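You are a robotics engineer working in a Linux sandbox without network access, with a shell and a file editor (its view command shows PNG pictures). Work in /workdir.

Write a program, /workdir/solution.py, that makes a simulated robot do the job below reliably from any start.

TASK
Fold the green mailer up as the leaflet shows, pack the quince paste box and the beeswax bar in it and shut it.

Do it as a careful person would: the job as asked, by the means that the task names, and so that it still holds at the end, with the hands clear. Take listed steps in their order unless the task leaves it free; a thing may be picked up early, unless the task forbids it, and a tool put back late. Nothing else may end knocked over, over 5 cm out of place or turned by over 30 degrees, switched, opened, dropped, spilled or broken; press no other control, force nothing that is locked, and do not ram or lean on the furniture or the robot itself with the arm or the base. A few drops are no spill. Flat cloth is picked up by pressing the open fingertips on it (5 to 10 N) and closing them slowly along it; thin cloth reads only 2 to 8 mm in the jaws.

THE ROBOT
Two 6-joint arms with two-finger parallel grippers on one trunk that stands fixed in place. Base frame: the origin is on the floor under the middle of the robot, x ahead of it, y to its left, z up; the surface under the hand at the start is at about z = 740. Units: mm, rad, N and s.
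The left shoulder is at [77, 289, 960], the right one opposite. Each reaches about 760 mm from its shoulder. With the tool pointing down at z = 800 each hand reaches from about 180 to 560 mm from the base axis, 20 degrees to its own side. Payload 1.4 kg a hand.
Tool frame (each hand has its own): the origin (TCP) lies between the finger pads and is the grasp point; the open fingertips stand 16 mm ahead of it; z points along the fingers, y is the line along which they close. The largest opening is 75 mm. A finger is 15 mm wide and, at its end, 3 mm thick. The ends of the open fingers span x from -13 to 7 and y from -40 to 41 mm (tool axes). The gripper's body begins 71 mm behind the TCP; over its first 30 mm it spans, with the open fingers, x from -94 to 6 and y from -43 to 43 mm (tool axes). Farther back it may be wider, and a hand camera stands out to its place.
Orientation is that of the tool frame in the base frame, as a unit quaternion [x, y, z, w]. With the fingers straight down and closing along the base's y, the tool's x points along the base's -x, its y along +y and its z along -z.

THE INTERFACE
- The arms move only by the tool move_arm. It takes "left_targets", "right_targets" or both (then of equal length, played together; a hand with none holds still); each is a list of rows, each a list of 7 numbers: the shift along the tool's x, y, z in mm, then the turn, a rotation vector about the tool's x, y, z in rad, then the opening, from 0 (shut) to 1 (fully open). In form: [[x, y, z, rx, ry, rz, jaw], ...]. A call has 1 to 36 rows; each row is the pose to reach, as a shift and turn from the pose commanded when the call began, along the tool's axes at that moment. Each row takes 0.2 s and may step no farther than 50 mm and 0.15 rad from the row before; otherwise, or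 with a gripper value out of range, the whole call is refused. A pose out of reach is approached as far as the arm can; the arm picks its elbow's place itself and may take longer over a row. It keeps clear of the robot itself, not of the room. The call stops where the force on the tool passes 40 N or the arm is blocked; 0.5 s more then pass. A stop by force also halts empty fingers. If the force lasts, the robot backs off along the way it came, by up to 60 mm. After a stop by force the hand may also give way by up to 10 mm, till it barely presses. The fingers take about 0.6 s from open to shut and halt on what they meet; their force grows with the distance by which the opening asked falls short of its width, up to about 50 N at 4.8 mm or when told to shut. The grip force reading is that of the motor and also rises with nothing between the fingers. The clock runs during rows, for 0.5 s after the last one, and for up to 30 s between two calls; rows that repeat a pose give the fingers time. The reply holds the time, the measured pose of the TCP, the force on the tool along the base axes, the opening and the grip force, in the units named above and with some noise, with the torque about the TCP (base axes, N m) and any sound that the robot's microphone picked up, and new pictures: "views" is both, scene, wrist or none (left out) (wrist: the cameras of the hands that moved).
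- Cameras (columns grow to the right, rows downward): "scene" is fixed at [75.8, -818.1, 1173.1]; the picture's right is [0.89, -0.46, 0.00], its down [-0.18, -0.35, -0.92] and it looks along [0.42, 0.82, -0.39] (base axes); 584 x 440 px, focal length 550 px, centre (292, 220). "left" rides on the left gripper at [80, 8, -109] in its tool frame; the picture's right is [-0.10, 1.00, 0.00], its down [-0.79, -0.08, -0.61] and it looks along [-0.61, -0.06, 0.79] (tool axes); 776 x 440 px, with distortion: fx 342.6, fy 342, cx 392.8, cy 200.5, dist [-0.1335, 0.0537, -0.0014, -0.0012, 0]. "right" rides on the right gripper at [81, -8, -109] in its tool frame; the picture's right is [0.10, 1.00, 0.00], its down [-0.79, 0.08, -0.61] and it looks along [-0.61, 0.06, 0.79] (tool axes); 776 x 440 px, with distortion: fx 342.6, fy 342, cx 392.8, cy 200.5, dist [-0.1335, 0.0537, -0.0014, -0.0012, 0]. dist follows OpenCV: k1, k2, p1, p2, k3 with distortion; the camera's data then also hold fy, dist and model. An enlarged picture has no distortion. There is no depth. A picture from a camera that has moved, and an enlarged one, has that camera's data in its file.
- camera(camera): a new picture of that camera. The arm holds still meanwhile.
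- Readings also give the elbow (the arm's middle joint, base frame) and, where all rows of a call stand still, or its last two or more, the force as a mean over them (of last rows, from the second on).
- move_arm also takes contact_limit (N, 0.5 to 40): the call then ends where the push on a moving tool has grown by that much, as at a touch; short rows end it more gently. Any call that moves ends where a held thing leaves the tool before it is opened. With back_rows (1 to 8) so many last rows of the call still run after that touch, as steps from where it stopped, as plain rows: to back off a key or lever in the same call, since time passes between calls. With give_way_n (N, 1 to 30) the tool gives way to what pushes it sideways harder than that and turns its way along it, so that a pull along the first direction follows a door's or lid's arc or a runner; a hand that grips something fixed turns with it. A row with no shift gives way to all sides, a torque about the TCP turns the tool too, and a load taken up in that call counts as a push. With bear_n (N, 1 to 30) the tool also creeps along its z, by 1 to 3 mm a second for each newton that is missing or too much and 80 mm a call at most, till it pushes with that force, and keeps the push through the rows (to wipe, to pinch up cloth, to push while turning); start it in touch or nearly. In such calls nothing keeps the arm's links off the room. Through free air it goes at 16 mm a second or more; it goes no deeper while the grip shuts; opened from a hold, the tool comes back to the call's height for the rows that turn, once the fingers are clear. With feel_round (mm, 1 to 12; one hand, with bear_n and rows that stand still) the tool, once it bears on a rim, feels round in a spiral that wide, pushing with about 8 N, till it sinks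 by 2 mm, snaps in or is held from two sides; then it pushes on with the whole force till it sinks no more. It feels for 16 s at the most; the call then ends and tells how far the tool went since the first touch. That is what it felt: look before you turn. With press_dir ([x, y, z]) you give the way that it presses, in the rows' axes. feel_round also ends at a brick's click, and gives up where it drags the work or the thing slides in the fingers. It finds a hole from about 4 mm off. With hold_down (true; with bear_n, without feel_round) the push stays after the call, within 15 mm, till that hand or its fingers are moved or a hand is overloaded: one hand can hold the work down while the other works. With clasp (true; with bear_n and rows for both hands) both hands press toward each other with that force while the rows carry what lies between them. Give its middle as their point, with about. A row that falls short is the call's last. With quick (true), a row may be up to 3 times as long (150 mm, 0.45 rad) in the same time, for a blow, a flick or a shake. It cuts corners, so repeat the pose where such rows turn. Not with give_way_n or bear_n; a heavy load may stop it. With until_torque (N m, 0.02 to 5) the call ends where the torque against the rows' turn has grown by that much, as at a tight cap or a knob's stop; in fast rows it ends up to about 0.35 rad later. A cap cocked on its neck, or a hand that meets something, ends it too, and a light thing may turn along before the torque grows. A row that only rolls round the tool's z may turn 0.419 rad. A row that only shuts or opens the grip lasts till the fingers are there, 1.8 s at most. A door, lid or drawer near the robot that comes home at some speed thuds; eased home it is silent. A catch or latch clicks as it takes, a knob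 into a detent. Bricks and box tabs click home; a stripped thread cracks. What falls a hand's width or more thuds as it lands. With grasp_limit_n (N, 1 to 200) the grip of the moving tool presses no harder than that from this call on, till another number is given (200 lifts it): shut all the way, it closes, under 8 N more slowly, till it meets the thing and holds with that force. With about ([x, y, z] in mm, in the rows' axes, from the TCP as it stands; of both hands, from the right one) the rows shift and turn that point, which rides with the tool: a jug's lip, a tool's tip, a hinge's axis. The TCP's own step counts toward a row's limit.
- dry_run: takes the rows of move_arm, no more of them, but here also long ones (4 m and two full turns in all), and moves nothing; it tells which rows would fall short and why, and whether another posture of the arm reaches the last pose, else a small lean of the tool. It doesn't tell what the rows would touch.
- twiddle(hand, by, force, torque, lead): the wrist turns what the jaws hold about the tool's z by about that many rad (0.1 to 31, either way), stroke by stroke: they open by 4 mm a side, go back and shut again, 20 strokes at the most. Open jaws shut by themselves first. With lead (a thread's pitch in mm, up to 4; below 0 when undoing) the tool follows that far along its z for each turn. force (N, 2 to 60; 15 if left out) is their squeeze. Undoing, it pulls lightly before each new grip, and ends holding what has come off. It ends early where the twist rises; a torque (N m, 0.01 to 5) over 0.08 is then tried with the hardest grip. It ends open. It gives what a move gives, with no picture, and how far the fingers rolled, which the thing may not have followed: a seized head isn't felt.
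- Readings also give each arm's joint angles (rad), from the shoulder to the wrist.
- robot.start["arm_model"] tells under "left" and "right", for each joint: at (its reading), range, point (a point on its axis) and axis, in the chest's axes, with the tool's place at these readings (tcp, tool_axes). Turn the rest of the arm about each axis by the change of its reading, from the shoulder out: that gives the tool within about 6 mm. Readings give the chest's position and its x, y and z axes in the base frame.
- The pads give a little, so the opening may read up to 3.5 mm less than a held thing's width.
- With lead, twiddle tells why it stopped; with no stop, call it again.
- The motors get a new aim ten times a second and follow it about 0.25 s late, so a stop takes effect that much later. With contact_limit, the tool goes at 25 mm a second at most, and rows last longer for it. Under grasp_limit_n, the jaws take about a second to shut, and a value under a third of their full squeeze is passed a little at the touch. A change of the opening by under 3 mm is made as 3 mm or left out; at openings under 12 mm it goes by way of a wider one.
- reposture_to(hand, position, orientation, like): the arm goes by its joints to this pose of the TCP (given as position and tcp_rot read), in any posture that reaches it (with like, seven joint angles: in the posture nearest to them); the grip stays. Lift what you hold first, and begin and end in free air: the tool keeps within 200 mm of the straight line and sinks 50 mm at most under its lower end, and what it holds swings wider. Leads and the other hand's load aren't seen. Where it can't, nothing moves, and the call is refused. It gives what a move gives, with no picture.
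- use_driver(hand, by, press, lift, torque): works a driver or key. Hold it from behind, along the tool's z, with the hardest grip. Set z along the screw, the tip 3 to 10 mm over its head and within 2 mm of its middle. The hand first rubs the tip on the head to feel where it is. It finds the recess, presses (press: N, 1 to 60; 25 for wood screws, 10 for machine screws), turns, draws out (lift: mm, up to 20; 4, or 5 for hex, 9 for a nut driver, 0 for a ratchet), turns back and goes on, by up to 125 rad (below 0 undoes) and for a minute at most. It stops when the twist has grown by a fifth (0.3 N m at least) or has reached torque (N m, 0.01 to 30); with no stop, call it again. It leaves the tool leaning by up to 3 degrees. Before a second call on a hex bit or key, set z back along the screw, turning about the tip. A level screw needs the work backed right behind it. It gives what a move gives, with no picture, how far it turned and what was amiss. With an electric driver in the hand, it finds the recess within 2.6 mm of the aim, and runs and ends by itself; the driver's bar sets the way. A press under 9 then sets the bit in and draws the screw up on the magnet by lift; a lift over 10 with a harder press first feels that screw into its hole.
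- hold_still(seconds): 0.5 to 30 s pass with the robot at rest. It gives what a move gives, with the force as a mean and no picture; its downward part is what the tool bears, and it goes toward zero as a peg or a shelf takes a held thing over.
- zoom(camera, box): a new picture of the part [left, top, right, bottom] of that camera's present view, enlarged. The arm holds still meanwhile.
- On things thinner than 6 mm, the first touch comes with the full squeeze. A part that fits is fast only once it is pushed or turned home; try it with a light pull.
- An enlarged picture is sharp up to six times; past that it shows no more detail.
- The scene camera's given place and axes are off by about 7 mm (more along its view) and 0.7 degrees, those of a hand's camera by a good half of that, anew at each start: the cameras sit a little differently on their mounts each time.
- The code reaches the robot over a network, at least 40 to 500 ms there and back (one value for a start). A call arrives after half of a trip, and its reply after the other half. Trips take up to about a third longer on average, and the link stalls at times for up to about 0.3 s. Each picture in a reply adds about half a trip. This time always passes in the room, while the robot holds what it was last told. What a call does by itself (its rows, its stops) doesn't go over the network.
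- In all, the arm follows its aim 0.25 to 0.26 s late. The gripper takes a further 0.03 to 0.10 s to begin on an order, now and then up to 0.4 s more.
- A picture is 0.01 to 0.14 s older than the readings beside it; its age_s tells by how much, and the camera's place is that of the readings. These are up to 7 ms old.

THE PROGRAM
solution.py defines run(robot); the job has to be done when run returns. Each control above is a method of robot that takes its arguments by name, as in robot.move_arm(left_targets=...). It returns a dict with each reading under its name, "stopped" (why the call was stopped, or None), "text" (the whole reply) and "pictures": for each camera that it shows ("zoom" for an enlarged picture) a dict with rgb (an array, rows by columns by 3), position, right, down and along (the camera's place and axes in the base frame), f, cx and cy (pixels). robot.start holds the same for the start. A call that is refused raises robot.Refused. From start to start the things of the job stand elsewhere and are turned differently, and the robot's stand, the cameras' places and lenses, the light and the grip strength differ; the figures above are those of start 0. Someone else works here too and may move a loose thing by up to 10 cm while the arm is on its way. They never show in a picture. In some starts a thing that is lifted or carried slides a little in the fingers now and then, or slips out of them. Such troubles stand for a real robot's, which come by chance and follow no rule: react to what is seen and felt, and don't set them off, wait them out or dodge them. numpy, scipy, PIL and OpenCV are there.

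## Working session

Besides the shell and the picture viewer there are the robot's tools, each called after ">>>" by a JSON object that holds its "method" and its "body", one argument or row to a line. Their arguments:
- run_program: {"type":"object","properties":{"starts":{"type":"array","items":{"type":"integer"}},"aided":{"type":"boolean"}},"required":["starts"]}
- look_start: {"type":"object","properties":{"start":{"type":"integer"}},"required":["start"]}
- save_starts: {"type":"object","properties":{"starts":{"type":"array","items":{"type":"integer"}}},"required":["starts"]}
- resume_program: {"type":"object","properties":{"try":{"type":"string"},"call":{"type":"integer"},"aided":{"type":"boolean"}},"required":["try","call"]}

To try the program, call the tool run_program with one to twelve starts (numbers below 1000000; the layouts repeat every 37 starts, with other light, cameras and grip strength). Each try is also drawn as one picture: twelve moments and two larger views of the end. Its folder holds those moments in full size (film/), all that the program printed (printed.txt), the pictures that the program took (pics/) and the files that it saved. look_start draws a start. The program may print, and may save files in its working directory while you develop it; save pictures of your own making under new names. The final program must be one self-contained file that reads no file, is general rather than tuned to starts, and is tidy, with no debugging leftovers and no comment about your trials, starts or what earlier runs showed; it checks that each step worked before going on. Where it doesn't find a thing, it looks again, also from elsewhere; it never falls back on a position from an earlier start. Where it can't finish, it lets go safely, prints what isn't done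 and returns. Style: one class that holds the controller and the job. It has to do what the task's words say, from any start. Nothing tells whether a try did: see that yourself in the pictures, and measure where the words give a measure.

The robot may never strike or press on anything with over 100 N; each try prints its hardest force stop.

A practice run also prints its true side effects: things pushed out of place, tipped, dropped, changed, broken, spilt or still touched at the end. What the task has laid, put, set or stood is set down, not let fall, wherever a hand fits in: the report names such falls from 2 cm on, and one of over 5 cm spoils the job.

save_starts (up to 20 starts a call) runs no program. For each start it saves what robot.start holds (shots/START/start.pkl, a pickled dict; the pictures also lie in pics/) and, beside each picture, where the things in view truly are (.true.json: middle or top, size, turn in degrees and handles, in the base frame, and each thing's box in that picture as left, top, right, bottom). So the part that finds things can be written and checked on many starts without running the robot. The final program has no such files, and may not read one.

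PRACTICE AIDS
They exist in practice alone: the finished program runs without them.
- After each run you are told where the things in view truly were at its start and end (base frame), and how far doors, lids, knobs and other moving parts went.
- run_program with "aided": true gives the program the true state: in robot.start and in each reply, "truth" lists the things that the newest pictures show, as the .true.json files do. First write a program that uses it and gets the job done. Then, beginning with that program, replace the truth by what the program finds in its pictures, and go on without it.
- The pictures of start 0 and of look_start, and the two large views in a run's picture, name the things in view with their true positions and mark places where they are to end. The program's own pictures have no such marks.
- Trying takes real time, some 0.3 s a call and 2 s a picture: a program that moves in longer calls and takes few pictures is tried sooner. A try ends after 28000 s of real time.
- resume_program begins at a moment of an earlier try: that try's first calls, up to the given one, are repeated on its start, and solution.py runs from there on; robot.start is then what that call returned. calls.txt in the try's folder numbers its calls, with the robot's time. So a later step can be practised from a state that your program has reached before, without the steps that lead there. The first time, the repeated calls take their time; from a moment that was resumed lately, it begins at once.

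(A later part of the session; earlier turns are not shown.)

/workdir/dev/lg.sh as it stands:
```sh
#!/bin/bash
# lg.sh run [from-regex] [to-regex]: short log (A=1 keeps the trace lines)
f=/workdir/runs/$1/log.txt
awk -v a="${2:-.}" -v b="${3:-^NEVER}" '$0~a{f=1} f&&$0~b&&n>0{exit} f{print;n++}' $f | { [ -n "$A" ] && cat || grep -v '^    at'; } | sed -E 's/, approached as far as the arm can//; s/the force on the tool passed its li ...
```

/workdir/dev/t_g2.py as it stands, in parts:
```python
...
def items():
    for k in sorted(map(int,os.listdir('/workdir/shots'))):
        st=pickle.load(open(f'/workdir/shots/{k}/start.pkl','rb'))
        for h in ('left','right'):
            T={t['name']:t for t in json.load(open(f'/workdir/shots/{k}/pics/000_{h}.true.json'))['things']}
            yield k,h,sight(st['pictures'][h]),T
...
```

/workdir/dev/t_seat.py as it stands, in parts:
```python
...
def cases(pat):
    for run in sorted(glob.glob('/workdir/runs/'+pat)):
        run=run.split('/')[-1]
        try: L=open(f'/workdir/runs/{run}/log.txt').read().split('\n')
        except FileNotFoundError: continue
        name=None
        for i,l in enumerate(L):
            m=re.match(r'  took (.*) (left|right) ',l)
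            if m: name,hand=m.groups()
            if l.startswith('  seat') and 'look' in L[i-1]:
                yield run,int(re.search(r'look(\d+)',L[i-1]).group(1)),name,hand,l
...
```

```bash
cd /workdir; awk '/==== fold_sides/,0' runs/074_start7/log.txt | cut -c1-190 | awk '/==== steady 1/,0' | head -150
```

```text
==== steady 1 26 call 302 t 465.6 02:47:11
  look20 r+l [0.61, 0.61] [440, -9, -96] err [1, 1, -1] front=86(89) back=90(88) lid=-5(-2) | 
  lean l [-52, -15, 1] lag [0, 2, -6] F [-5, -7, 27] open 0.0
==== fold_side 1 right left call 311 t 478.3 02:47:28
==== raise_side 1 right left call 311 t 478.3 02:47:28
  pry r [204, -16, 8] lag [-40, 2, 0] F [14, 1, 8] open 61.0
  !! 317 491.1 ['stopped in row 3 (left hand): the force on the tool passed its limit at 40 N (the readings are from after the stop); the commanded pose is now the mea']
  lean l [-51, -13, 1] lag [1, 2, -6] F [-5, -6, 27] open 0.0
  look21 r [0.83] [444, -5, -94] err [0, -1, -1] front=88(89) back=89(88) lid=-1(-2) Ro=27(25) Ri=28(15) | Ri=15 Rr=15 Ro=25
  land r [238, -18, 26] lag [8, 4, -21] F [8, -6, 18] open 3.1
  scoop r [225, -18, 40] lag [-15, 5, 0] F [16, -1, 14] open 2.4
    at [215, -13, 39] err [7, -15, 11] lag [-19, 14, -2] F [19, -8, 20] holder [-39, 0, 0] [-4, -3, 24]
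    at [204, -9, 45] err [15, -13, -16] lag [-28, 22, 15] F [18, -2, 10] holder [-42, 3, 0] [-4, -3, 26]
  !! 329 508.2 ['stopped in row 3 (left hand): the force on the tool passed its limit at 40 N (the readings are from after the stop); the commanded pose is now the mea']
  lean l [-45, 8, 1] lag [1, 2, -6] F [-6, -8, 26] open 0.0
    at [197, -6, 58] err [38, 8, -29] lag [0, 0, 0] F [1, 1, 1] holder [-45, 8, 1] [-6, -8, 26]
    at [161, -15, 77] err [45, -10, -25] lag [-36, 0, 25] F [20, 1, 7] holder [-54, 18, 1] [-7, -4, 26]
  !! 334 515.0 ['stopped in row 3 (right hand): the force on the tool passed its limit at 40 N (the readings are from after the stop); the commanded pose is now the me']
  lean l [-70, 34, 1] lag [1, 2, -6] F [-5, -10, 26] open 0.0
    at [120, -3, 84] err [18, 9, -16] lag [-1, 0, 0] F [0, 3, 1] holder [-70, 34, 1] [-5, -10, 26]
    at [93, -1, 94] err [3, 10, 1] lag [-4, -11, -1] F [5, 4, 4] holder [-69, 35, 2] [-4, -8, 25]
    at [85, -5, 90] err [-1, 4, 6] lag [-4, -18, -7] F [6, 7, 6] holder [-68, 37, 2] [-4, -8, 23]
    at [84, -6, 86] err [-3, 3, 10] lag [-1, -22, -17] F [4, 6, 11] holder [-68, 37, 2] [-4, -9, 25]
  raise_side r [84, -5, 86] lag [-1, -22, -2] F [4, 5, 9] open 2.4
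  #342 raise_side off [-61, -57, 11] tilt 1 Ri=-57 front=88 Rr=-15 Ro=85
==== crease_rim 1 right left call 342 t 523.2 02:48:51
  lean r [80, -6, 77] lag [2, -22, -7] F [3, 5, 16] open 3.4
    at [46, -8, 79] err [1, 0, 0] lag [-2, 0, -6] F [-2, 0, 4]
    at [57, 1, 69] err [11, 9, 15] lag [-13, -9, -22] F [-3, -2, 12]
    at [66, 0, 56] err [12, 8, 17] lag [-19, -13, -29] F [-3, -1, 14]
    at [76, 2, 50] err [13, 10, 20] lag [-21, -15, -31] F [-8, -3, 17]
  crease_rim l [16, 2, 60] lag [-70, -16, -3] F [13, -1, 10] open 0.0
  lean l [15, 1, 58] lag [-68, -14, -6] F [10, -7, 19] open 0.0
  leave_ridge r [75, -20, 58] lag [6, -11, -2] F [-5, 6, 9] open 5.3
  leave_ridge r [171, -7, 116] lag [9, -3, 19] F [-11, 4, -9] open 2.2
  side_look r [188, -34, 111] lag [17, -16, -11] F [-14, 1, -6] open 2.6
  look22 r [0.35, 0.35] [447, -7, -94] err [-30, -10, 8] front=88(91) back=89(89) lid=-1(-1) Ro=52(15) Ri=25(23) | Ri=23 front=91 Rr=-2 Ro=15  ** BAD
  look23 r [0.26, 0.35] [447, -7, -94] err [-40, 2, 12] front=88(90) back=89(89) lid=-1(-1) Ro=52(5) Ri=25(27) | Ri=27 Rr=5 Ro=5  ** BAD
==== roll_side 1 right left call 364 t 556.1 02:49:53
    at [94, -38, 56] err [21, -19, -22] lag [-28, 29, 28] F [0, -3, 1] holder [-45, -7, 12] [1, 0, 3]
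    at [64, -40, 61] err [18, -21, -24] lag [-27, 30, 33] F [1, -2, 1] holder [-45, -7, 11] [-1, 0, 2]
    at [36, -41, 57] err [20, -22, -26] lag [-28, 32, 36] F [2, -3, 1] holder [-45, -8, 12] [0, 0, 3]
    at [20, -42, 49] err [22, -22, -27] lag [-29, 32, 38] F [2, -3, 1] holder [-47, -8, 11] [0, -1, 1]
    at [13, -42, 42] err [21, -22, -24] lag [-29, 31, 35] F [5, -4, 9] holder [-47, -8, 11] [1, 0, 2]
    at [14, -42, 25] err [17, -22, -22] lag [-26, 31, 32] F [1, -2, 6] holder [-47, -9, 11] [1, -1, 1]
    at [20, -42, 11] err [15, -22, -19] lag [-23, 32, 29] F [1, -4, 12] holder [-47, -9, 10] [0, 0, 1]
    at [28, -41, 5] err [14, -21, -17] lag [-21, 32, 27] F [1, -3, 14] holder [-47, -9, 10] [0, -1, 0]
  #374 traced off [-30, -70, 14] tilt 0 Ri=9 front=89 Rr=0 Ro=0 Rfe=96 Lr=92 Li=88
  !! 378 575.4 ['stopped in row 2 (right hand): the force on the tool passed its limit at 54 N (the readings are from after the stop); the commanded pose is now the me']
  lean l [-42, -4, 2] lag [-1, 0, -4] F [-4, -6, 19] open 0.0
  roll_side r [92, -18, 55] lag [-7, 8, -1] F [0, -2, 2] open 0.0
  roll_side r [93, -19, 28] lag [-8, 9, -2] F [1, -1, 1] open 0.0
  roll_side r [92, -20, 6] lag [-7, 10, -5] F [4, -1, 14] open 0.0
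  leave_ridge r [92, -19, 7] lag [-7, 9, -1] F [-1, 1, 0] open 0.0
  look24 r [0.28, 0.29] [447, -7, -94] err [-33, -54, 10] front=88(88) back=89(89) lid=-1(-1) Ro=52(10) | Rr=-12 Ro=10 Rfe=89  ** BAD
  look25 r [0.34, 0.66] [482, 43, -105] err [2, -3, 0] front=87(88) back=91(89) lid=-3(-1) Ro=-37(10) | Rr=-21
==== roll_side 1 right left call 393 t 598.4 02:51:03
    at [134, -11, 77] err [0, -1, -1] lag [0, 2, 2] F [2, -3, 2] holder [17, -32, 2] [-2, -4, 19]
    at [104, -9, 85] err [-1, 1, 0] lag [1, 1, 2] F [2, -3, 1] holder [17, -32, 2] [-1, -4, 19]
    at [79, 1, 86] err [3, 7, 3] lag [-1, -10, -1] F [9, -2, 5] holder [17, -28, 2] [-1, -1, 16]
    at [59, -18, 72] err [0, -12, -4] lag [-1, 1, 3] F [2, -2, 2] holder [17, -28, 2] [-1, -3, 19]
    at [52, -5, 67] err [-2, 1, 1] lag [0, 0, 3] F [2, -3, 1] holder [17, -28, 2] [0, -2, 18]
    at [58, -6, 49] err [-1, 0, 2] lag [1, 0, 1] F [3, -2, 1] holder [17, -28, 2] [0, -4, 20]
    at [69, -6, 30] err [1, 0, 0] lag [0, 0, 1] F [4, -2, 1] holder [17, -28, 2] [0, -3, 19]
  !! 402 609.8 ['right hand out of reach, approached as far as the arm can: row 2 (row 2: the arm would meet the other arm; short by 4.0 mm and 0.122 rad)']
    at [74, -5, 26] err [-2, 0, 4] lag [0, 0, 0] F [1, -1, 1] holder [17, -28, 2] [-1, -3, 19]
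  #403 traced off [-3, -6, -3] tilt 0 Rw=-2
  !! 404 611.4 ['right hand out of reach, approached as far as the arm can: row 1 (row 1: the arm would meet the other arm; short by 2.0 mm and 0.105 rad)']
  roll_side r [87, -5, 24] lag [0, 0, 0] F [3, -2, 0] open 21.6
  !! 406 615.3 ['right hand out of reach, approached as far as the arm can: row 3 (row 3: the arm would meet the other arm; short by 5.0 mm and 0.0 rad)']
  roll_side r [85, -10, 62] lag [0, 0, -1] F [2, -1, 2] open 0.0
  roll_side r [78, -9, 60] lag [7, -1, -4] F [1, -2, 8] open 0.0
  roll_side r [73, -7, 55] lag [12, -3, -7] F [1, -2, 14] open 0.0
  leave_ridge r [74, -6, 56] lag [11, -4, -3] F [-1, 1, 7] open 0.0
  look26 r [0.38, 0.37] [482, 43, -105] err [-5, -4, -2] front=87(91) back=91(89) lid=-3(-1) Ro=-37(11) | front=91 Rbe=86  ** BAD
  look27 r [0.32, 0.52] [490, 47, -102] err [3, -1, 1] front=90(91) back=88(89) lid=-3(-5) Ro=-35(11) | lid=-5
==== roll_side 1 right left call 419 t 636.1 02:51:58
    at [134, -10, 77] err [1, 0, -1] lag [-1, 1, 1] F [2, -3, 1] holder [23, -31, 1] [-2, -3, 19]
    at [104, -8, 86] err [-1, 2, 1] lag [0, -1, -1] F [2, -3, 1] holder [23, -31, 1] [-1, -3, 19]
    at [76, -8, 83] err [0, 1, 0] lag [0, -3, -1] F [0, -1, 1] holder [23, -30, 1] [-1, -3, 21]
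    at [61, -14, 74] err [2, -6, -2] lag [-2, 2, 1] F [3, -2, 1] holder [23, -29, 1] [-3, -3, 19]
    at [53, -8, 67] err [0, 1, 1] lag [-2, 2, 1] F [3, -4, 2] holder [23, -29, 1] [-2, -3, 19]
    at [57, -7, 48] err [-1, 2, 1] lag [-1, 0, 0] F [2, -3, 1] holder [23, -29, 1] [-3, -3, 19]
    at [68, -8, 30] err [1, 0, 0] lag [-1, 0, 0] F [3, -2, 1] holder [23, -29, 1] [-2, -3, 19]
  !! 428 647.8 ['right hand out of reach, approached as far as the arm can: row 2 (row 2: the arm would meet the other arm; short by 4.0 mm and 0.105 rad)']
    at [74, -9, 26] err [-3, 0, 4] lag [0, 0, 0] F [3, -3, 1] holder [23, -29, 1] [-3, -4, 19]
  #429 traced off [2, -2, 0] tilt 0 Ro=12
  !! 430 649.4 ['right hand out of reach, approached as far as the arm can: row 1 (row 1: the arm would meet the other arm; short by 2.0 mm and 0.087 rad)']
  roll_side r [87, -8, 23] lag [0, 0, 0] F [3, -3, 0] open 22.3
  !! 432 653.3 ['right hand out of reach, approached as far as the arm can: row 2 (row 2: the arm would meet the other arm; short by 3.0 mm and 0.0 rad)']
  roll_side r [86, -11, 63] lag [-1, 1, -1] F [3, -1, 2] open 0.0
  roll_side r [80, -9, 54] lag [5, -1, -4] F [2, -1, 7] open 0.0
  roll_side r [73, -8, 51] lag [12, -2, -7] F [2, -2, 15] open 0.0
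  leave_ridge r [75, -6, 51] lag [10, -4, -2] F [0, 1, 7] open 0.0
  look28 r [0.39, 0.39] [490, 47, -102] err [2, -2, 0] front=90(91) back=88(88) lid=-3(-5) Ro=-35(12) | Rbe=88  ** BAD
  look29 r [0.6, 0.6] [491, 47, -101] err [3, -1, 0] front=90(91) back=87(88) lid=-3(-5) Ro=-32(12) | 
==== roll_side 1 right left call 445 t 674.2 02:52:58
    at [133, -13, 78] err [0, -3, 0] lag [0, 3, 2] F [1, -3, 1] holder [23, -30, 2] [-2, -3, 19]
    at [105, -8, 85] err [0, 2, 0] lag [1, 1, 2] F [1, -3, 1] holder [23, -30, 2] [-3, -3, 18]
    at [77, -9, 83] err [1, 1, 0] lag [0, 0, 3] F [2, -4, 1] holder [23, -30, 2] [-3, -3, 18]
    at [60, -12, 76] err [1, -2, 0] lag [-1, 2, 3] F [3, -4, 2] holder [23, -30, 2] [-2, -3, 19]
    at [53, -10, 67] err [0, 0, 1] lag [-1, 3, 2] F [3, -2, 2] holder [23, -30, 2] [-3, -3, 18]
    at [57, -8, 48] err [-1, 2, 1] lag [1, 1, 1] F [2, -3, 1] holder [23, -30, 2] [-3, -3, 18]
    at [70, -10, 30] err [3, 0, 0] lag [-2, 1, 1] F [3, -4, 1] holder [23, -30, 2] [-2, -2, 18]
  !! 454 685.4 ['right hand out of reach, approached as far as the arm can: row 2 (row 2: the arm would meet the other arm; short by 4.0 mm and 0.105 rad)']
    at [73, -10, 26] err [-3, 0, 4] lag [0, 0, 0] F [4, -3, 1] holder [23, -30, 2] [-3, -3, 20]
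  #455 traced off [3, -1, 0] tilt 0 
  !! 456 686.9 ['right hand out of reach, approached as far as the arm can: row 1 (row 1: the arm would meet the other arm; short by 3.0 mm and 0.087 rad)']
  roll_side r [86, -10, 24] lag [0, 0, 0] F [3, -2, 1] open 21.6
  !! 458 691.0 ['right hand out of reach, approached as far as the arm can: row 3 (row 3: the arm would meet the other arm; short by 4.0 mm and 0.0 rad)']
  roll_side r [86, -10, 63] lag [-1, 0, -1] F [1, -1, 3] open 0.0
  roll_side r [81, -8, 53] lag [4, -2, -4] F [1, -1, 8] open 0.0
  roll_side r [74, -8, 51] lag [11, -2, -7] F [0, -2, 15] open 0.0
  leave_ridge r [76, -6, 51] lag [9, -4, -2] F [0, 2, 7] open 0.0
  look30 r [0.36, 0.35] [491, 47, -101] err [2, 0, 0] front=90(91) back=87(88) lid=-3(-5) Ro=-32(12) |   ** BAD
  look31 r [0.59, 0.58] [492, 46, -101] err [3, -1, 1] front=90(91) back=87(88) lid=-2(-4) Ro=-32(12) | 
==== roll_side 1 right left call 471 t 711.9 02:53:57
    at [134, -12, 78] err [1, -2, 0] lag [0, 2, 2] F [1, -2, 1] holder [23, -30, 2] [-2, -3, 19]
    at [104, -8, 86] err [-1, 2, 1] lag [0, 1, 1] F [1, -3, 1] holder [23, -30, 2] [-3, -2, 19]
    at [77, -6, 83] err [1, 3, 0] lag [-1, -3, 1] F [2, -3, 2] holder [23, -30, 2] [-3, -2, 20]
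    at [59, -15, 75] err [0, -5, -1] lag [0, 2, 2] F [2, -3, 2] holder [23, -30, 2] [-3, -2, 19]
    at [53, -10, 66] err [0, 0, 0] lag [0, 3, 3] F [2, -2, 2] holder [23, -30, 2] [-2, -3, 18]
    at [57, -7, 48] err [-1, 2, 1] lag [1, 1, 2] F [1, 0, 0] holder [23, -30, 2] [-3, -2, 19]
    at [68, -10, 31] err [1, 0, 1] lag [1, 1, 1] F [4, -3, 2] holder [23, -30, 2] [-3, -3, 21]
  !! 480 723.3 ['right hand out of reach, approached as far as the arm can: row 2 (row 2: the arm would meet the other arm; short by 3.0 mm and 0.087 rad)']
    at [75, -10, 26] err [-2, 0, 4] lag [0, 0, 0] F [2, -3, 1] holder [23, -30, 2] [-2, -3, 19]
  #481 traced off [3, -2, 0] tilt 0 
  !! 482 724.9 ['right hand out of reach, approached as far as the arm can: row 1 (row 1: the arm would meet the other arm; short by 2.0 mm and 0.087 rad)']
  roll_side r [89, -10, 24] lag [0, 0, 0] F [-1, 2, 1] open 22.3
  !! 484 728.8 ['right hand out of reach, approached as far as the arm can: row 2 (row 2: the arm would meet the other arm; short by 3.0 mm and 0.0 rad)']
  roll_side r [86, -10, 62] lag [-1, 0, -1] F [1, -1, 2] open 0.0
  roll_side r [81, -9, 54] lag [4, -1, -4] F [1, -3, 8] open 0.0
  roll_side r [74, -9, 51] lag [11, -1, -7] F [2, -2, 15] open 0.0
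  leave_ridge r [76, -7, 52] lag [9, -3, -2] F [0, 2, 8] open 0.0
  look32 r [0.38, 0.38] [492, 46, -101] err [2, -1, 0] front=90(91) back=87(88) lid=-2(-4) Ro=-32(12) |   ** BAD
  look33 r [0.35, 0.61] [492, 46, -101] err [2, -1, 0] front=90(91) back=86(88) lid=-2(-5) Ro=-32(12) | 
Stopped, as the tabs of a side wall do not lock. Not done: fold the side walls, pack the goods, crease the tuck flap, fold the wings, shut the lid.
  #503 end off [20, -11, 2] tilt 0 Rr=-22 lid=-3
```

```bash
cd /workdir; A=1 W=175 dev/lg.sh 074_start17 '==== steady 1 26' '==== pack_goods'; dev/lg.sh 074_start17 '==== pack_goods' | grep -E "====|look|#|!!|Stopped" | head -70
```

```text
==== steady 1 26 call 319 t472
  look21 r+l [0.6,0.6] [444,7,-95] err [4,0,0] front=85(88) back=91(88) lid=-6(-2) | 
  lean l [-52,-14,1] lag [1,2,-6] F [-5,-7,26] open 0.0
==== fold_side 1 right left call 328 t484
==== raise_side 1 right left call 328 t484
  pry r [202,-16,4] lag [-38,2,0] F [14,2,7] open 61.0
  look22 r [0.88] [446,4,-94] err [3,-2,0] front=87(88) back=90(88) lid=-4(-2) Ro=7(6) Ri=10(6) | Ro=6 Rr=5 Ri=6
  scoop r [215,-13,-2] lag [-5,0,0] F [6,3,5] open 0.0
    at [200,-12,28] err [0,2,0] lag [-2,-1,2] F [3,3,-2] holder [-55,-13,1] [-5,-6,27]
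    at [182,-12,63] err [-3,2,1] lag [1,-3,1] F [2,5,-2] holder [-55,-13,1] [-5,-6,26]
    at [160,-17,86] err [1,-3,-1] lag [-1,0,2] F [2,4,-1] holder [-55,-13,1] [-5,-5,26]
    at [126,-16,104] err [1,-2,1] lag [-2,2,1] F [0,2,0] holder [-55,-13,1] [-5,-5,26]
    at [102,-8,103] err [0,3,3] lag [-2,-2,-1] F [1,2,1] holder [-55,-13,1] [-5,-5,26]
    at [89,-13,94] err [-1,-1,1] lag [-1,-1,-3] F [1,1,3] holder [-55,-13,1] [-5,-5,25]
    at [84,-12,89] err [-2,-1,5] lag [1,0,-8] F [3,0,5] holder [-55,-13,1] [-5,-5,26]
    at [84,-11,81] err [-1,0,5] lag [2,-1,-14] F [1,-2,8] holder [-55,-13,1] [-5,-5,27]
  raise_side r [83,-11,80] lag [3,-1,-2] F [0,-1,9] open 0.0
  #350 raise_side off [3,-1,0] Rbe=90 Ro=90 Rr=34 Ri=18
==== crease_rim 1 right left call 350 t516
  lean r [80,-13,63] lag [6,1,-7] F [2,-1,19] open 0.0
    at [43,-9,79] err [-2,-1,0] lag [1,0,-2] F [-1,-2,2]
    at [47,-8,55] err [1,0,0] lag [1,0,-3] F [-3,-2,2]
    at [54,-8,40] err [0,0,0] lag [1,0,-3] F [-4,-4,3]
    at [63,-8,30] err [0,0,-1] lag [0,0,-3] F [-4,-3,4]
  crease_rim l [-54,-14,4] lag [0,0,-1] F [-2,-3,7] open 0.0
  lean l [-55,-14,2] lag [1,1,-4] F [-4,-6,18] open 0.0
  leave_ridge r [82,-12,65] lag [4,-1,-2] F [-1,1,8] open 0.0
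  look23 r [0.81] [447,5,-94] err [3,-2,0] front=87(88) back=95(88) lid=-12(-2) Ro=52(52) Ri=25(25) | Ro=52 Rr=58 Ri=25
==== roll_side 1 right left call 369 t543
    at [132,-12,78] err [-1,-3,0] lag [2,1,3] F [0,3,-2] holder [-54,-15,2] [-4,-4,18]
    at [107,-12,84] err [2,-2,-1] lag [0,3,4] F [0,0,-2] holder [-54,-15,2] [-3,-4,18]
    at [75,-6,85] err [-1,4,2] lag [1,-1,2] F [1,-2,3] holder [-54,-14,2] [-3,-3,18]
    at [61,-9,76] err [2,0,0] lag [-1,-1,3] F [1,0,3] holder [-54,-14,2] [-3,-4,19]
    at [53,-10,67] err [0,-1,1] lag [-1,-1,2] F [2,-2,4] holder [-54,-14,2] [-4,-3,18]
    at [54,-10,47] err [-3,0,0] lag [2,-1,1] F [0,2,0] holder [-54,-14,2] [-3,-2,20]
    at [63,-9,32] err [-4,1,2] lag [7,-1,-1] F [-1,3,2] holder [-54,-14,2] [-4,-2,21]
    at [74,-8,22] err [-2,1,0] lag [10,-3,-1] F [-1,-1,3] holder [-54,-14,2] [-3,-3,19]
  #379 traced off [1,-2,-1] Ro=89 Rr=98 Ri=63 Rw=-2
  roll_side r [91,-9,22] lag [6,-1,0] F [7,0,8] open 10.0
  !! 382 559.6 ['heard: click,click']
  !! 384 562.2 ['right hand out of reach: row 1 (row 1: the arm would meet the other arm; short by 15.0 mm and 0.0 rad)']
  roll_side r [108,-7,37] lag [-23,-3,41] F [4,-10,2] open 40.7
  roll_side r [106,-7,37] lag [-21,-3,1] F [7,-5,3] open 41.4
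  roll_side r [104,-7,36] lag [-19,-3,-1] F [13,-10,13] open 41.8
  roll_side r [102,-7,36] lag [-17,-3,-3] F [19,-11,20] open 42.9
  leave_ridge r [100,-5,38] lag [-15,-5,1] F [8,0,1] open 43.3
  !! 390 574.0 ['stopped in row 3 (right hand): the held thing left the tool; the commanded pose is now the measured one']
  lean l [-32,20,0] lag [0,1,-5] F [-1,-2,19] open 0.0
  look24 r [0.85] [471,-12,-105] err [4,-4,0] front=88(89) back=95(89) lid=-10(-2) Ro=88(52) | Ro=52 Rr=2 Ri=87
==== pack_goods  call 396 t582
  !! travel spread_out 1 {'left': (10,9),'right': (1,0)}
  look25 l+r [0.51,0.51] [446,-2,-101] err [-1,-6,0] lid=-4(-2) | Rbe=86
==== swing_home  call 400 t585
  look26 r+l [0.74] [449,6,-101] err [1,2,0] lid=-3(-2) | 
  look27 l+r [0.72] [423,-4,-90] err [2,-3,0] lid=-3(-2) | front=90
==== pack quince paste box -30 call 419 t609
==== carry_in left quince paste box -30 call 427 t621
  look28 l+r [0.75] [424,-4,-90] err [3,-2,0] lid=-2(-2) | 
  look29 l+r [0.59,0.59] [424,0,-90] err [3,1,0] lid=-3(-2) | 
  look30 l+r [0.73] [423,-3,-90] err [1,-2,0] lid=-3(-2) | 
==== pack beeswax bar 30 call 447 t645
==== carry_in right beeswax bar 30 call 453 t655
  look31 l+r [0.6,0.6] [423,-2,-90] err [2,-1,0] lid=-3(-2) | 
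  look32 l+r [0.66,0.66] [422,0,-90] err [1,1,0] lid=-3(-2) | 
  look33 l+r [0.73] [423,-3,-90] err [2,-2,0] lid=-3(-2) | 
==== crease_tuck  call 473 t680
  look34 l+r [0.73] [422,-4,-90] err [1,-2,0] lid=-3(-2) tuck=1(-0) | 
  look35 l [0.52,0.52] [421,-5,-91] err [2,-3,0] lid=17(27) | Lr=91 back=84 lid=27 Ro=48 Rr=6
==== bend_tuck  call 486 t698
  look36 l+r [0.71] [420,0,-91] err [3,0,0] lid=-6(-5) tuck=54(52) | Lr=88 Li=91 back=89 lid=-5 tuck=52 Rr=8
==== fold_wings  call 505 t723
  look37 r+l [0.41,0.48] [420,0,-91] err [3,0,0] lid=-6(-5) | Ro=45 Rr=12 Ri=93  ** BAD
  look38 r+l [0.66,0.66] [421,-1,-91] err [3,-1,0] lid=-7(-5) | Ro=48
  look39 l [0.7] [416,0,-91] err [1,-1,1] lid=-5(-4) | Ro=44 Rr=18 Ri=104
==== fold_wing -1 left right 19 call 519 t743
  #529 traced off [1,-3,0] Lr=90 Li=89 Lw=140 lid=-11 Rbe=88
  #536 traced off [1,-2,0] Lw=96 lid=-5 Rbe=90
  #537 fold_wing off [1,-2,0] 
  look40 l+r [0.74] [420,2,-89] err [3,-2,0] lid=-6(-5) | Rbe=86 Ro=40 Rr=-2 Ri=69
  look41 l+r [0.63,0.64] [419,-2,-89] err [2,-6,0] lid=-6(-4) | 
  look42 r [0.69,0.69] [422,-6,-89] err [2,-6,0] lid=-4(-4) | 
==== fold_wing 1 right left 19 call 554 t789
  #564 traced off [24,4,9] tilt 1 Lw=92 lid=20 front=91 Ri=72 Rw=-8
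  #571 traced off [7,17,10] tilt 1 lid=14 Rw=-4
  #572 fold_wing off [7,17,10] tilt 1 
  look43 l+r [0.59,0.6] [394,-17,-112] err [2,-1,0] lid=4(5) | Lr=92 Li=87 lid=5 Rw=1
==== swing_home  call 578 t819
  look44 r+l [0.58,0.58] [396,-14,-112] err [4,1,1] lid=6(6) | Ro=45 Rr=12 Ri=94
  look45 l+r [0.68,0.68] [423,0,-90] err [2,-3,0] lid=3(4) | Ro=40 Rr=-2 Ri=69
  look46 l+r [0.57,0.58] [423,-3,-89] err [2,-6,1] lid=3(4) | 
  look47 r [0.66,0.67] [426,-7,-89] err [2,-5,1] lid=4(4) | 
==== fold_wing 1 right left 30 call 608 t858
  !! 614 869.2 ['stopped in row 1 (right hand): FORCE 40 N 
  #621 traced off [28,7,11] Lw=79 lid=27 tuck=50 Ri=73 Rw=-12
  #628 traced off [18,16,11] Lr=95 Li=85 lid=16 Rr=0 Ri=75 Rw=-3
  #629 fold_wing off [18,16,11] 
  look48 l+r [0.59,0.59] [404,-10,-108] err [2,-1,0] lid=3(16) | Rw=1
==== swing_home  call 635 t891
  look49 r+l [0.54,0.53] [405,-9,-108] err [3,-1,0] lid=2(5) | lid=5 Ro=46 Rr=12 Ri=94
  look50 l+r [0.65,0.65] [422,2,-90] err [1,-2,0] lid=2(4) | Ro=40 Rr=-2 Ri=69
  look51 l+r [0.59,0.59] [422,1,-88] err [1,-2,1] lid=2(4) | 
  look52 r [0.66,0.67] [424,-4,-89] err [2,-5,1] lid=3(4) | 
==== fold_wing 1 right left 8 call 665 t932
  #675 traced off [19,3,9] tilt 1 back=87 lid=29 Ri=73 Rw=-11
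  #682 traced off [16,19,12] tilt 1 lid=16 Rw=-3
  #683 fold_wing off [16,19,12] tilt 1 
  look53 l+r [0.59,0.58] [394,-12,-113] err [2,0,1] lid=4(5) | back=89 lid=5 Rw=1
==== swing_home  call 689 t961
  look54 r+l [0.64,0.64] [395,-11,-112] err [3,0,1] lid=6(5) | Rr=12 Ri=96
  look55 l+r [0.65,0.66] [446,48,-108] err [3,-3,0] lid=2(4) | Rr=-2 Ri=69
==== swing_home  call 702 t980
  look56 r+l [0.61,0.61] [447,53,-108] err [3,2,-1] lid=3(4) | lid=4 Ro=45 Rr=12 Ri=92
  look57 l+r [0.66,0.65] [420,-3,-90] err [2,-3,0] lid=1(3) | Ro=40 Rr=-2 Ri=70
  look58 l+r [0.57,0.57] [419,-4,-88] err [1,-3,1] lid=1(3) | 
  look59 r [0.6,0.61] [422,-9,-88] err [2,-4,1] lid=2(3) | 
==== fold_wing 1 right left 38 call 732 t1019
  !! 738 1030.0 ['stopped in row 1 (right hand): FORCE 41 N 
  #745 traced off [29,11,11] Lw=77 lid=18 Ri=72 Rw=-6
  #752 traced off [17,16,10] lid=14 Ri=74 Rw=-1
```

```bash
cd /workdir; python3 dev/lk.py 074_start17 23 24 25; grep -h -B4 "leave_ridge" runs/07[34]_start*/log.txt | grep roll_side | awk 'NR%3==0' | cut -c1-90 | head -60
```

```text
  roll_side l [-82, -13, 65] lag [-3, 3, -7] F [-10, -3, 19] open 0.0
  roll_side r [80, -14, 63] lag [5, 4, -7] F [11, -3, 19] open 0.0
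  roll_side l [-82, -12, 64] lag [-3, 2, -7] F [-9, -1, 20] open 0.0
  roll_side r [80, -11, 62] lag [5, 1, -7] F [10, -5, 19] open 0.0
  roll_side l [-84, -10, 71] lag [-1, 0, -4] F [-3, -2, 12] open 0.0
  roll_side l [-80, -11, 67] lag [-5, 1, -4] F [-6, -2, 12] open 0.0
  roll_side r [81, -10, 67] lag [4, 0, -4] F [7, -3, 12] open 0.0
  roll_side l [-81, -11, 69] lag [-4, 1, -4] F [-6, -2, 12] open 0.0
  roll_side r [81, -14, 67] lag [4, 4, -4] F [7, -3, 12] open 0.0
  roll_side l [-83, -11, 68] lag [-2, 1, -4] F [-6, -3, 12] open 0.0
  roll_side r [83, -11, 68] lag [2, 1, -4] F [6, -3, 11] open 0.0
  roll_side l [-80, -11, 68] lag [-5, 1, -4] F [-5, -2, 11] open 0.0
  roll_side r [84, -10, 73] lag [1, 0, -1] F [2, 0, 5] open 0.0
  roll_side r [84, -11, 71] lag [1, 1, -2] F [1, -3, 5] open 0.0
  roll_side l [-84, -12, 69] lag [-1, 2, -2] F [-2, -2, 5] open 0.0
  roll_side r [84, -11, 70] lag [1, 1, -1] F [1, -2, 5] open 0.0
  roll_side l [-84, -12, 70] lag [-1, 2, -2] F [-1, -3, 4] open 0.0
  roll_side r [84, -12, 69] lag [1, 2, -1] F [2, -3, 5] open 0.0
  roll_side l [-84, -10, 70] lag [-1, 0, -2] F [-2, -3, 5] open 0.0
  roll_side r [83, -12, 66] lag [2, 2, -1] F [1, -2, 4] open 0.0
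  roll_side l [-84, -12, 67] lag [-1, 2, -1] F [-1, 0, 4] open 0.0
  roll_side r [84, -11, 70] lag [1, 1, -2] F [2, -2, 6] open 0.0
  roll_side l [-82, -10, 67] lag [-3, 0, -1] F [-2, -2, 6] open 0.0
  roll_side r [84, -11, 69] lag [1, 1, -2] F [2, -2, 7] open 0.0
  roll_side l [-93, -19, 77] lag [0, 0, -1] F [-1, 2, 2] open 0.0
  roll_side l [-82, -13, 70] lag [-3, 3, -2] F [-3, -3, 6] open 0.0
  roll_side r [108, -7, 37] lag [-23, -3, 41] F [4, -10, 2] open 40.7
  roll_side r [102, -7, 36] lag [-17, -3, -3] F [19, -11, 20] open 42.9
  roll_side l [-82, -10, 66] lag [-3, 0, -7] F [-9, -2, 18] open 0.0
  roll_side r [80, -13, 67] lag [5, 3, -7] F [11, -3, 18] open 0.0
  roll_side l [-81, -10, 65] lag [-4, 0, -7] F [-10, -3, 18] open 0.0
  roll_side r [80, -13, 66] lag [5, 3, -7] F [11, -3, 20] open 0.0
  roll_side l [-80, -12, 66] lag [-5, 2, -7] F [-11, -3, 19] open 0.0
  roll_side r [80, -13, 69] lag [5, 3, -7] F [11, -4, 18] open 0.0
  roll_side l [-80, -12, 65] lag [-5, 2, -7] F [-10, -3, 18] open 0.0
  roll_side r [80, -12, 66] lag [5, 2, -7] F [10, -4, 18] open 0.0
  roll_side l [-83, -12, 67] lag [-2, 2, -4] F [-4, -1, 11] open 0.0
  roll_side l [-82, -11, 65] lag [-3, 1, -4] F [-5, -4, 11] open 0.0
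  roll_side r [83, -12, 68] lag [2, 2, -4] F [7, -3, 11] open 0.0
  roll_side l [-81, -12, 68] lag [-4, 2, -4] F [-5, -2, 11] open 0.0
  roll_side r [93, -19, 28] lag [-8, 9, -2] F [1, -1, 1] open 0.0
  roll_side r [78, -9, 60] lag [7, -1, -4] F [1, -2, 8] open 0.0
  roll_side r [80, -9, 54] lag [5, -1, -4] F [2, -1, 7] open 0.0
  roll_side r [81, -8, 53] lag [4, -2, -4] F [1, -1, 8] open 0.0
  roll_side r [81, -9, 54] lag [4, -1, -4] F [1, -3, 8] open 0.0
  roll_side l [-82, -11, 68] lag [-3, 1, -4] F [-4, -2, 11] open 0.0
  roll_side r [80, -12, 66] lag [5, 2, -4] F [7, -3, 12] open 0.0
```

View /workdir/pics/m.png

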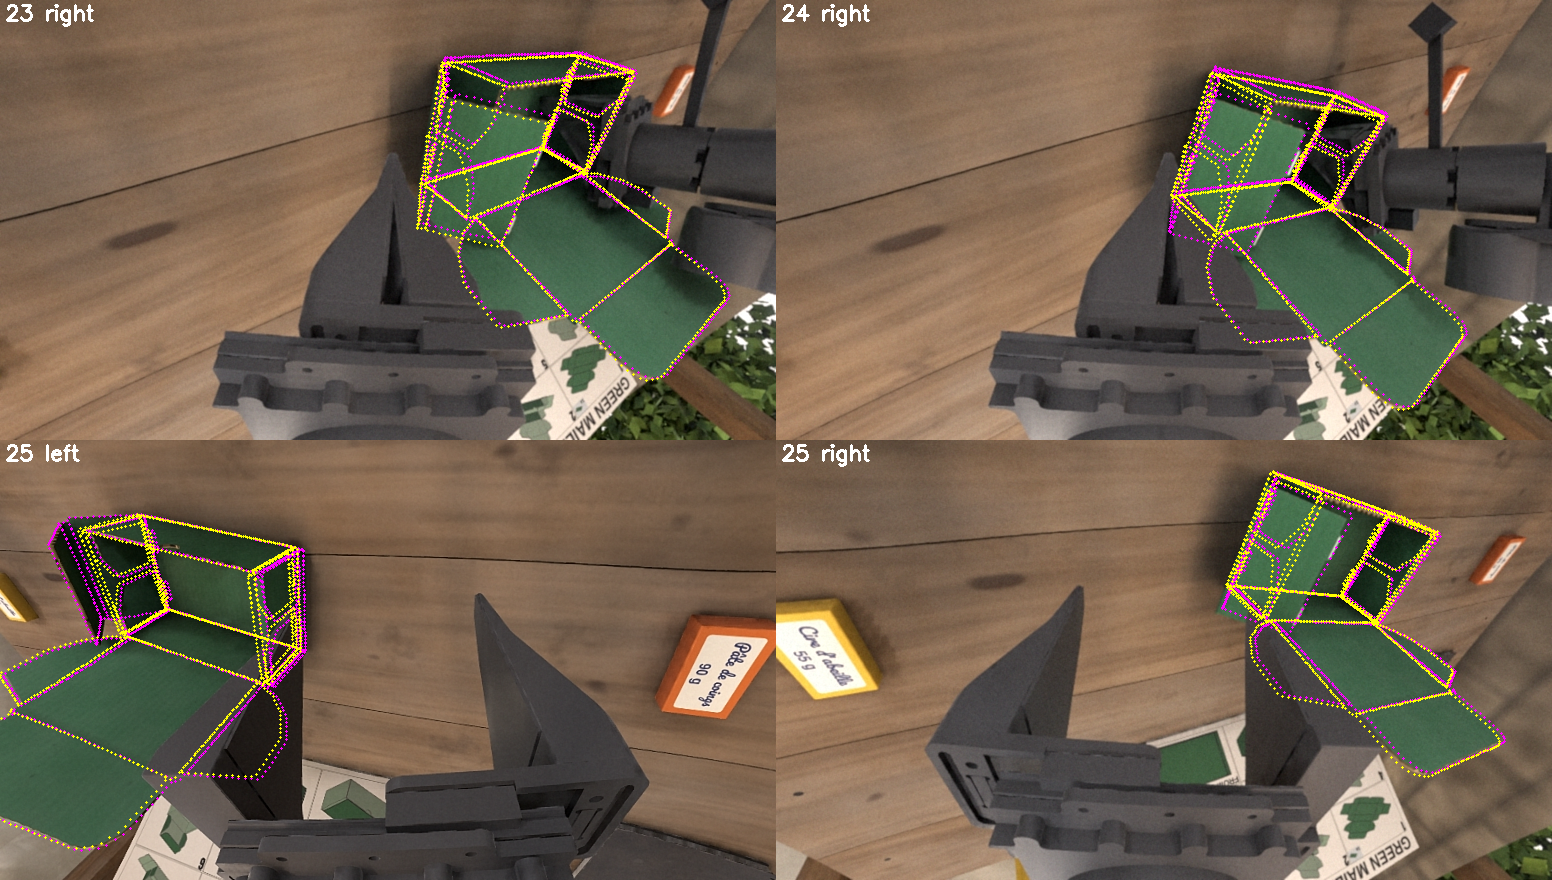

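```bash
cd /workdir; cat > dev/odd.py <<'EOF'
"""odd.py pattern: all unusual lines, grouped by step"""
import sys,glob,re,collections
G=collections.defaultdict(list)
for f in sorted(glob.glob('/workdir/runs/'+sys.argv[1]+'/log.txt')):
    run=f.split('/')[-2].replace('_start','/'); 
    if any(run==a for a in sys.argv[2:]): continue
    step=''
    for l in open(f):
        if l.startswith('===='): step=l.split()[1]
        if '!!' in l and 'click' not in l:
            k=l.strip()
            m=re.search(r"stopped in row \d+ \((\w+) hand\): (.{22})",k)
            if m: k='STOP '+m.group(2); run2=run+m.group(1)[0]+'@'+l.split()[1]
            elif 'out of reach' in k: k='REACH '+re.search(r'\(row \d+: ([^;]*)',k).group(1)[:50]; run2=run+'@'+l.split()[1]
            elif 'travel' in k: k='travel '+k.split()[2]; run2=run+l[l.index('{')-3:].strip().replace("'left'",'l').replace("'right'",'r').replace(' ','')
            else: k=re.sub(r'[\d.]+','',k)[:70]; run2=run
            G[step,k].append(run2)
        if 'BAD' in l: G[step,'BAD'].append(run+' '+l.split()[0])
for (s,k),v in sorted(G.items()):
    v=list(dict.fromkeys(v)); print(s,'|',k,'|',len(v),' '.join(v)[:330])
EOF
python3 dev/odd.py '07[34]_*' 074/7 074/17 074/16; grep -h -m1 "stopped in row" runs/074_start9/log.txt; grep -c . runs/074_start9/calls.txt; grep -i -m3 "stop" runs/074_start9/calls.txt
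```

```text
bend_tuck | REACH joint 4 at its end (1 is at the shoulder) | 5 073/5@514 073/5@542 073/5@617 073/5@621 073/8@485
drag | STOP the force on the tool  | 1 073/6l@62
drag | travel spread_out | 18 073/01{l:(4,8),r:(4,1)} 073/11{l:(4,1),r:(3,11)} 073/11{l:(3,1),r:(3,7)} 073/11{l:(1,0),r:(2,10)} 073/11{l:(2,1),r:(2,7)} 073/11{l:(2,1),r:(2,8)} 073/111{l:(3,2),r:(4,7)} 073/61{l:(2,0),r:(2,8)} 073/61{l:(1,0),r:(2,8)} 073/81{l:(2,0),r:(1,8)} 074/121{l:(4,1),r:(3,8)} 074/121{l:(5,1),r:(3,8)} 074/151{l:(2,8),r:(3,5)} 074/151{l:(2
fold_back | !!   ['the left forearm leant on something, up to  N'] | 6 073/5 073/8 074/2 074/3 074/42 074/9
fold_back | !!   ['the right forearm leant on something, up to  N'] | 10 073/0 073/1 073/10 073/11 073/13 073/6 074/12 074/14 074/15 074/19
fold_front | BAD | 1 074/19 look07
fold_front | STOP the force on the tool  | 6 074/18l@67 074/18l@70 074/19l@76 074/19l@78 074/19l@80 074/9r@66
raise_side | STOP the force on the tool  | 8 073/11l@359 073/13r@234 073/5l@324 073/8l@308 074/2l@299 074/3l@328 074/9r@235 074/9r@246
roll_side | STOP the force on the tool  | 2 073/8l@357 074/42l@377
stand_up | STOP the force on the tool  | 2 074/15r@225 074/15r@235
swing_home | BAD | 1 073/1 look28
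tuck_in | STOP the held thing left th | 5 073/1l@739 073/10l@631 073/11l@704 074/2l@584 074/3l@598
  !! 66 97.3 ['stopped in row 3 (right hand): the force on the tool passed its limit at 40 N (the readings are from after the stop); the commanded pose is now the me']
613
```

```bash
cd /workdir; A=1 W=200 dev/lg.sh 074_start19 '==== fold_front' '==== fold_back'; for r in 074_start18:67 074_start9:66 074_start9:235 074_start9:246 074_start2:299 074_start3:328 074_start42:377 074_start15:225; do echo "-- $r"; grep -B2 -A4 "!! ${r#*:} " runs/${r%:*}/log.txt | cut -c1-150; done; sed -n 74,82p runs/074_start19/calls.txt | cut -c1-400
```

```text
==== fold_front  call 67 t99
  look05 r+l [0.91] [360,-4,-2] err [1,0,0] front=2(0) | 
  !! 76 112.8 ['stopped in row 3 (left hand): FORCE 40 N 
  !! 78 115.2 ['stopped in row 3 (left hand): FORCE 40 N 
  !! 80 117.7 ['stopped in row 3 (left hand): FORCE 40 N 
  lean l [-28,19,5] lag [0,0,0] F [-1,1,5] open 0.0
  pry r [-38,-71,11] lag [10,39,0] F [4,-10,6] open 60.5
  look06 r [0.84] [359,21,-4] err [0,1,1] front=1(0) | 
  scoop r [-28,-82,21] lag [0,3,0] F [-1,0,0] open 37.4
    at [-29,-117,16] err [-1,1,-1] lag [0,1,0] F [3,1,-2] holder [-28,-6,5] [0,3,6]
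    at [-29,-111,30] err [0,0,0] lag [1,1,1] F [2,1,-2] holder [-28,-6,5] [0,3,6]
    at [-28,-98,42] err [0,0,1] lag [1,2,0] F [0,0,-2] holder [-28,-6,5] [0,3,6]
    at [-28,-77,48] err [0,2,2] lag [1,0,-1] F [0,0,-2] holder [-28,-6,5] [0,3,6]
    at [-26,-60,51] err [2,1,2] lag [-1,-1,-3] F [-2,-1,1] holder [-28,-6,5] [1,3,6]
    at [-29,-46,45] err [-1,-1,-2] lag [-1,-1,-2] F [1,0,2] holder [-28,-6,5] [-1,3,6]
    at [-28,-35,42] err [0,-1,0] lag [-1,1,-2] F [0,0,2] holder [-28,-6,5] [-1,2,5]
    at [-28,-27,36] err [0,-1,0] lag [-1,2,-3] F [1,-2,2] holder [-28,-6,5] [0,3,6]
    at [-28,-25,30] err [0,-4,-2] lag [-1,5,-1] F [4,-7,6] holder [-28,-5,5] [-1,4,5]
    at [-28,-12,34] err [0,9,5] lag [-2,-3,-6] F [0,-1,1] holder [-27,-6,5] [-1,3,7]
  #103 traced off [0,1,1] 
  look07 l [0.23,0.21] [359,21,-4] err [0,1,1] front=149(0) Rfe=-35(0) Lfe=-35(0) |   ** BAD
  look08 l [0.68,0.69] [360,20,-4] err [2,0,1] front=84(0) Rfe=-35(0) Lfe=-35(0) | 
  look09 r+l [0.84] [359,21,-4] err [0,2,1] front=3(0) | 
  lean l [-28,26,3] lag [1,-1,-7] F [-4,12,29] open 0.0
  pry r [-31,-88,8] lag [3,59,1] F [-2,-19,10] open 60.9
  look10 r [0.87] [360,20,-4] err [2,0,1] front=8(8) | front=8
  scoop r [-30,-93,12] lag [2,14,0] F [0,-5,0] open 38.9
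    at [-28,-112,19] err [0,6,2] lag [2,7,-1] F [-3,-2,-1] holder [-29,27,3] [-2,11,28]
    at [-27,-112,27] err [1,-1,-3] lag [2,9,3] F [2,-1,-5] holder [-29,27,3] [-1,11,26]
    at [-28,-100,42] err [0,-2,0] lag [3,12,3] F [1,-4,-2] holder [-29,27,3] [-2,11,28]
    at [-28,-79,50] err [-1,1,4] lag [3,13,-1] F [-1,-5,-3] holder [-29,27,3] [-1,12,27]
    at [-29,-62,53] err [-1,0,4] lag [5,14,-4] F [-2,-6,1] holder [-29,27,3] [-3,10,27]
    at [-28,-41,47] err [0,4,-1] lag [6,12,-4] F [-1,-5,3] holder [-29,27,3] [-2,10,28]
    at [-28,-31,41] err [0,3,-1] lag [6,10,-4] F [1,-4,3] holder [-29,27,3] [-2,10,26]
    at [-28,-25,36] err [0,1,0] lag [7,9,-4] F [0,-5,6] holder [-29,27,3] [-2,11,27]
    at [-29,-22,33] err [-1,0,1] lag [9,10,-6] F [-1,-8,11] holder [-29,27,3] [-2,9,27]
    at [-27,-12,34] err [1,9,4] lag [9,2,-11] F [-1,-7,11] holder [-29,27,3] [-2,9,27]
  #141 traced off [2,1,1] Rfe=-28 front=147 Lfe=-28
  look11 l [0.8] [369,22,-3] err [6,-1,1] front=145(146) Rfe=-31(-24) Lfe=-35(-24) | Rfe=-24 front=146 Lfe=-24
-- 074_start18:67
==== fold_front  call 58 t 93.8 02:37:44
  look04 r+l [0.84] [421, 4, 0] err [-2, 0, 0] front=2(0) | 
  !! 67 108.6 ['stopped in row 3 (left hand): the force on the tool passed its limit at 40 N (the readings are from after the stop); the commanded pos
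  !! 70 112.5 ['stopped in row 2 (left hand): the force on the tool passed its limit at 40 N (the readings are from after the stop); the commanded pos
  lean l [-26, 14, 2] lag [1, 3, -7] F [-2, 11, 29] open 0.0
  pry r [-32, -93, 7] lag [4, 62, 1] F [7, -17, 9] open 61.6
  look05 r [0.82] [423, -4, 0] err [-2, 1, 0] front=11(10) | front=10
-- 074_start9:66
==== fold_front  call 58 t 85.9 02:38:23
  look04 l+r [0.84] [423, 0, 180] err [0, -2, 0] front=0(0) | 
  !! 66 97.3 ['stopped in row 3 (right hand): the force on the tool passed its limit at 40 N (the readings are from after the stop); the commanded pos
  lean r [29, 21, -1] lag [-1, -1, -7] F [3, 12, 28] open 0.0
  pry l [31, -88, 9] lag [-3, 57, 1] F [2, -20, 7] open 60.9
  look05 l [0.8] [425, 3, 180] err [1, -1, 0] front=8(8) | front=8
  scoop l [28, -98, 11] lag [0, 20, 0] F [0, -13, 7] open 38.1
-- 074_start9:235
==== raise_side -1 left right call 230 t 342.8 02:45:00
  pry l [-199, -15, 7] lag [35, 1, 0] F [-12, -4, 6] open 61.4
  !! 235 355.4 ['stopped in row 19 (right hand): the force on the tool passed its limit at 40 N (the readings are from after the stop); the commanded 
  lean r [53, -10, 1] lag [-1, 2, -6] F [4, -6, 25] open 0.0
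  look17 l [0.88] [437, -5, -96] err [1, 0, 0] front=89(90) back=89(87) lid=-2(-2) Lo=1(0) Li=1(1) | lid=-2 Lw=0
  scoop l [-227, -12, 0] lag [17, 2, 0] F [-18, 0, 10] open 0.0
  !! 246 371.0 ['stopped in row 2 (right hand): the force on the tool passed its limit at 40 N (the readings are from after the stop); the commanded p
-- 074_start9:246
  look17 l [0.88] [437, -5, -96] err [1, 0, 0] front=89(90) back=89(87) lid=-2(-2) Lo=1(0) Li=1(1) | lid=-2 Lw=0
  scoop l [-227, -12, 0] lag [17, 2, 0] F [-18, 0, 10] open 0.0
  !! 246 371.0 ['stopped in row 2 (right hand): the force on the tool passed its limit at 40 N (the readings are from after the stop); the commanded p
  lean r [53, -15, 1] lag [-1, 2, -6] F [6, -5, 23] open 0.0
    at [-230, -10, 2] err [-30, 4, -26] lag [0, 0, 0] F [0, -2, 1] holder [53, -15, 1] [6, -5, 23]
    at [-188, -14, 58] err [-4, 0, -3] lag [3, -1, 3] F [-3, 4, -3] holder [53, -15, 1] [5, -5, 24]
    at [-154, -15, 90] err [4, -1, 3] lag [0, 0, 1] F [-3, 5, -2] holder [53, -15, 1] [6, -4, 23]
-- 074_start2:299
==== raise_side 1 right left call 293 t 461.2 02:46:54
  pry r [199, -15, 9] lag [-35, 1, 0] F [13, -2, 8] open 60.7
  !! 299 474.2 ['stopped in row 2 (left hand): the force on the tool passed its limit at 40 N (the readings are from after the stop); the commanded po
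  lean l [-53, -9, 2] lag [1, 3, -6] F [-4, -6, 26] open 0.0
  look20 r [0.85] [441, -9, -90] err [-1, 1, 0] front=89(89) back=90(89) lid=-0(-3) Ro=0(0) Ri=12(13) | back=89 Ri=13
  scoop r [223, -11, 2] lag [-13, 1, 0] F [19, 1, 11] open 0.0
    at [189, -11, 34] err [-11, 2, 6] lag [-4, -2, 3] F [4, 3, -1] holder [-51, -14, 1] [-6, -6, 26]
-- 074_start3:328
==== raise_side 1 right left call 322 t 489.5 02:47:46
  pry r [201, -18, 7] lag [-37, 4, 0] F [15, -1, 9] open 60.9
  !! 328 502.3 ['stopped in row 2 (left hand): the force on the tool passed its limit at 40 N (the readings are from after the stop); the commanded po
  lean l [-53, -10, 2] lag [1, 2, -6] F [-5, -7, 25] open 0.0
  look21 r [0.89] [437, -5, -91] err [1, 1, 0] front=89(89) back=90(89) lid=-1(-1) Ro=0(0) Ri=15(16) | Ri=16
  scoop r [214, -11, 1] lag [-4, 0, 0] F [8, 1, 6] open 0.0
    at [200, -10, 30] err [0, 3, 1] lag [-2, -3, 1] F [2, 4, -2] holder [-50, -15, 2] [-4, -5, 25]
-- 074_start42:377
    at [73, -7, 23] err [-2, 2, 1] lag [3, -2, -1] F [1, -1, 2] holder [-54, -13, 1] [-2, -3, 19]
  #376 traced off [-4, 0, -2] tilt 0 Ri=60 Rr=99 Ro=90
  !! 377 683.9 ['stopped in row 5 (left hand): the force on the tool passed its limit at 40 N (the readings are from after the stop); the commanded po
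  lean l [-56, -11, 2] lag [1, 1, -4] F [-4, -6, 19] open 0.0
  roll_side r [91, -6, 24] lag [0, 0, 0] F [3, 1, 4] open 9.0
  !! 386 701.7 ['heard: click, click']
  roll_side r [84, -12, 70] lag [1, 2, -2] F [2, -2, 4] open 0.0
-- 074_start15:225
    at [-96, -38, 76] err [1, 0, -1] lag [-1, 0, 1] F [2, 3, 0] holder [54, -18, 2] [4, -5, 24]
    at [-96, -35, 43] err [0, 2, 1] lag [-1, -3, -1] F [0, 1, 1] holder [54, -18, 2] [4, -3, 24]
  !! 225 369.0 ['stopped in row 1 (right hand): the force on the tool passed its limit at 40 N (the readings are from after the stop); the commanded p
  lean r [51, -18, 3] lag [-1, 2, -6] F [5, -7, 23] open 0.0
  stand_up l [-95, -33, 43] lag [0, 0, 0] F [1, 1, -1] open 3.5
  stand_up l [-95, -23, 34] lag [1, 10, -2] F [0, -5, 10] open 3.4
==== stand_up -1 1 left right call 231 t 378.2 02:45:35
74 110.5 s move_arm
75 111.8 s move_arm
76 112.8 s move_arm
77 114.1 s move_arm
78 115.2 s move_arm
79 116.5 s move_arm
80 117.7 s move_arm
81 119.6 s move_arm
82 120.5 s move_arm
```

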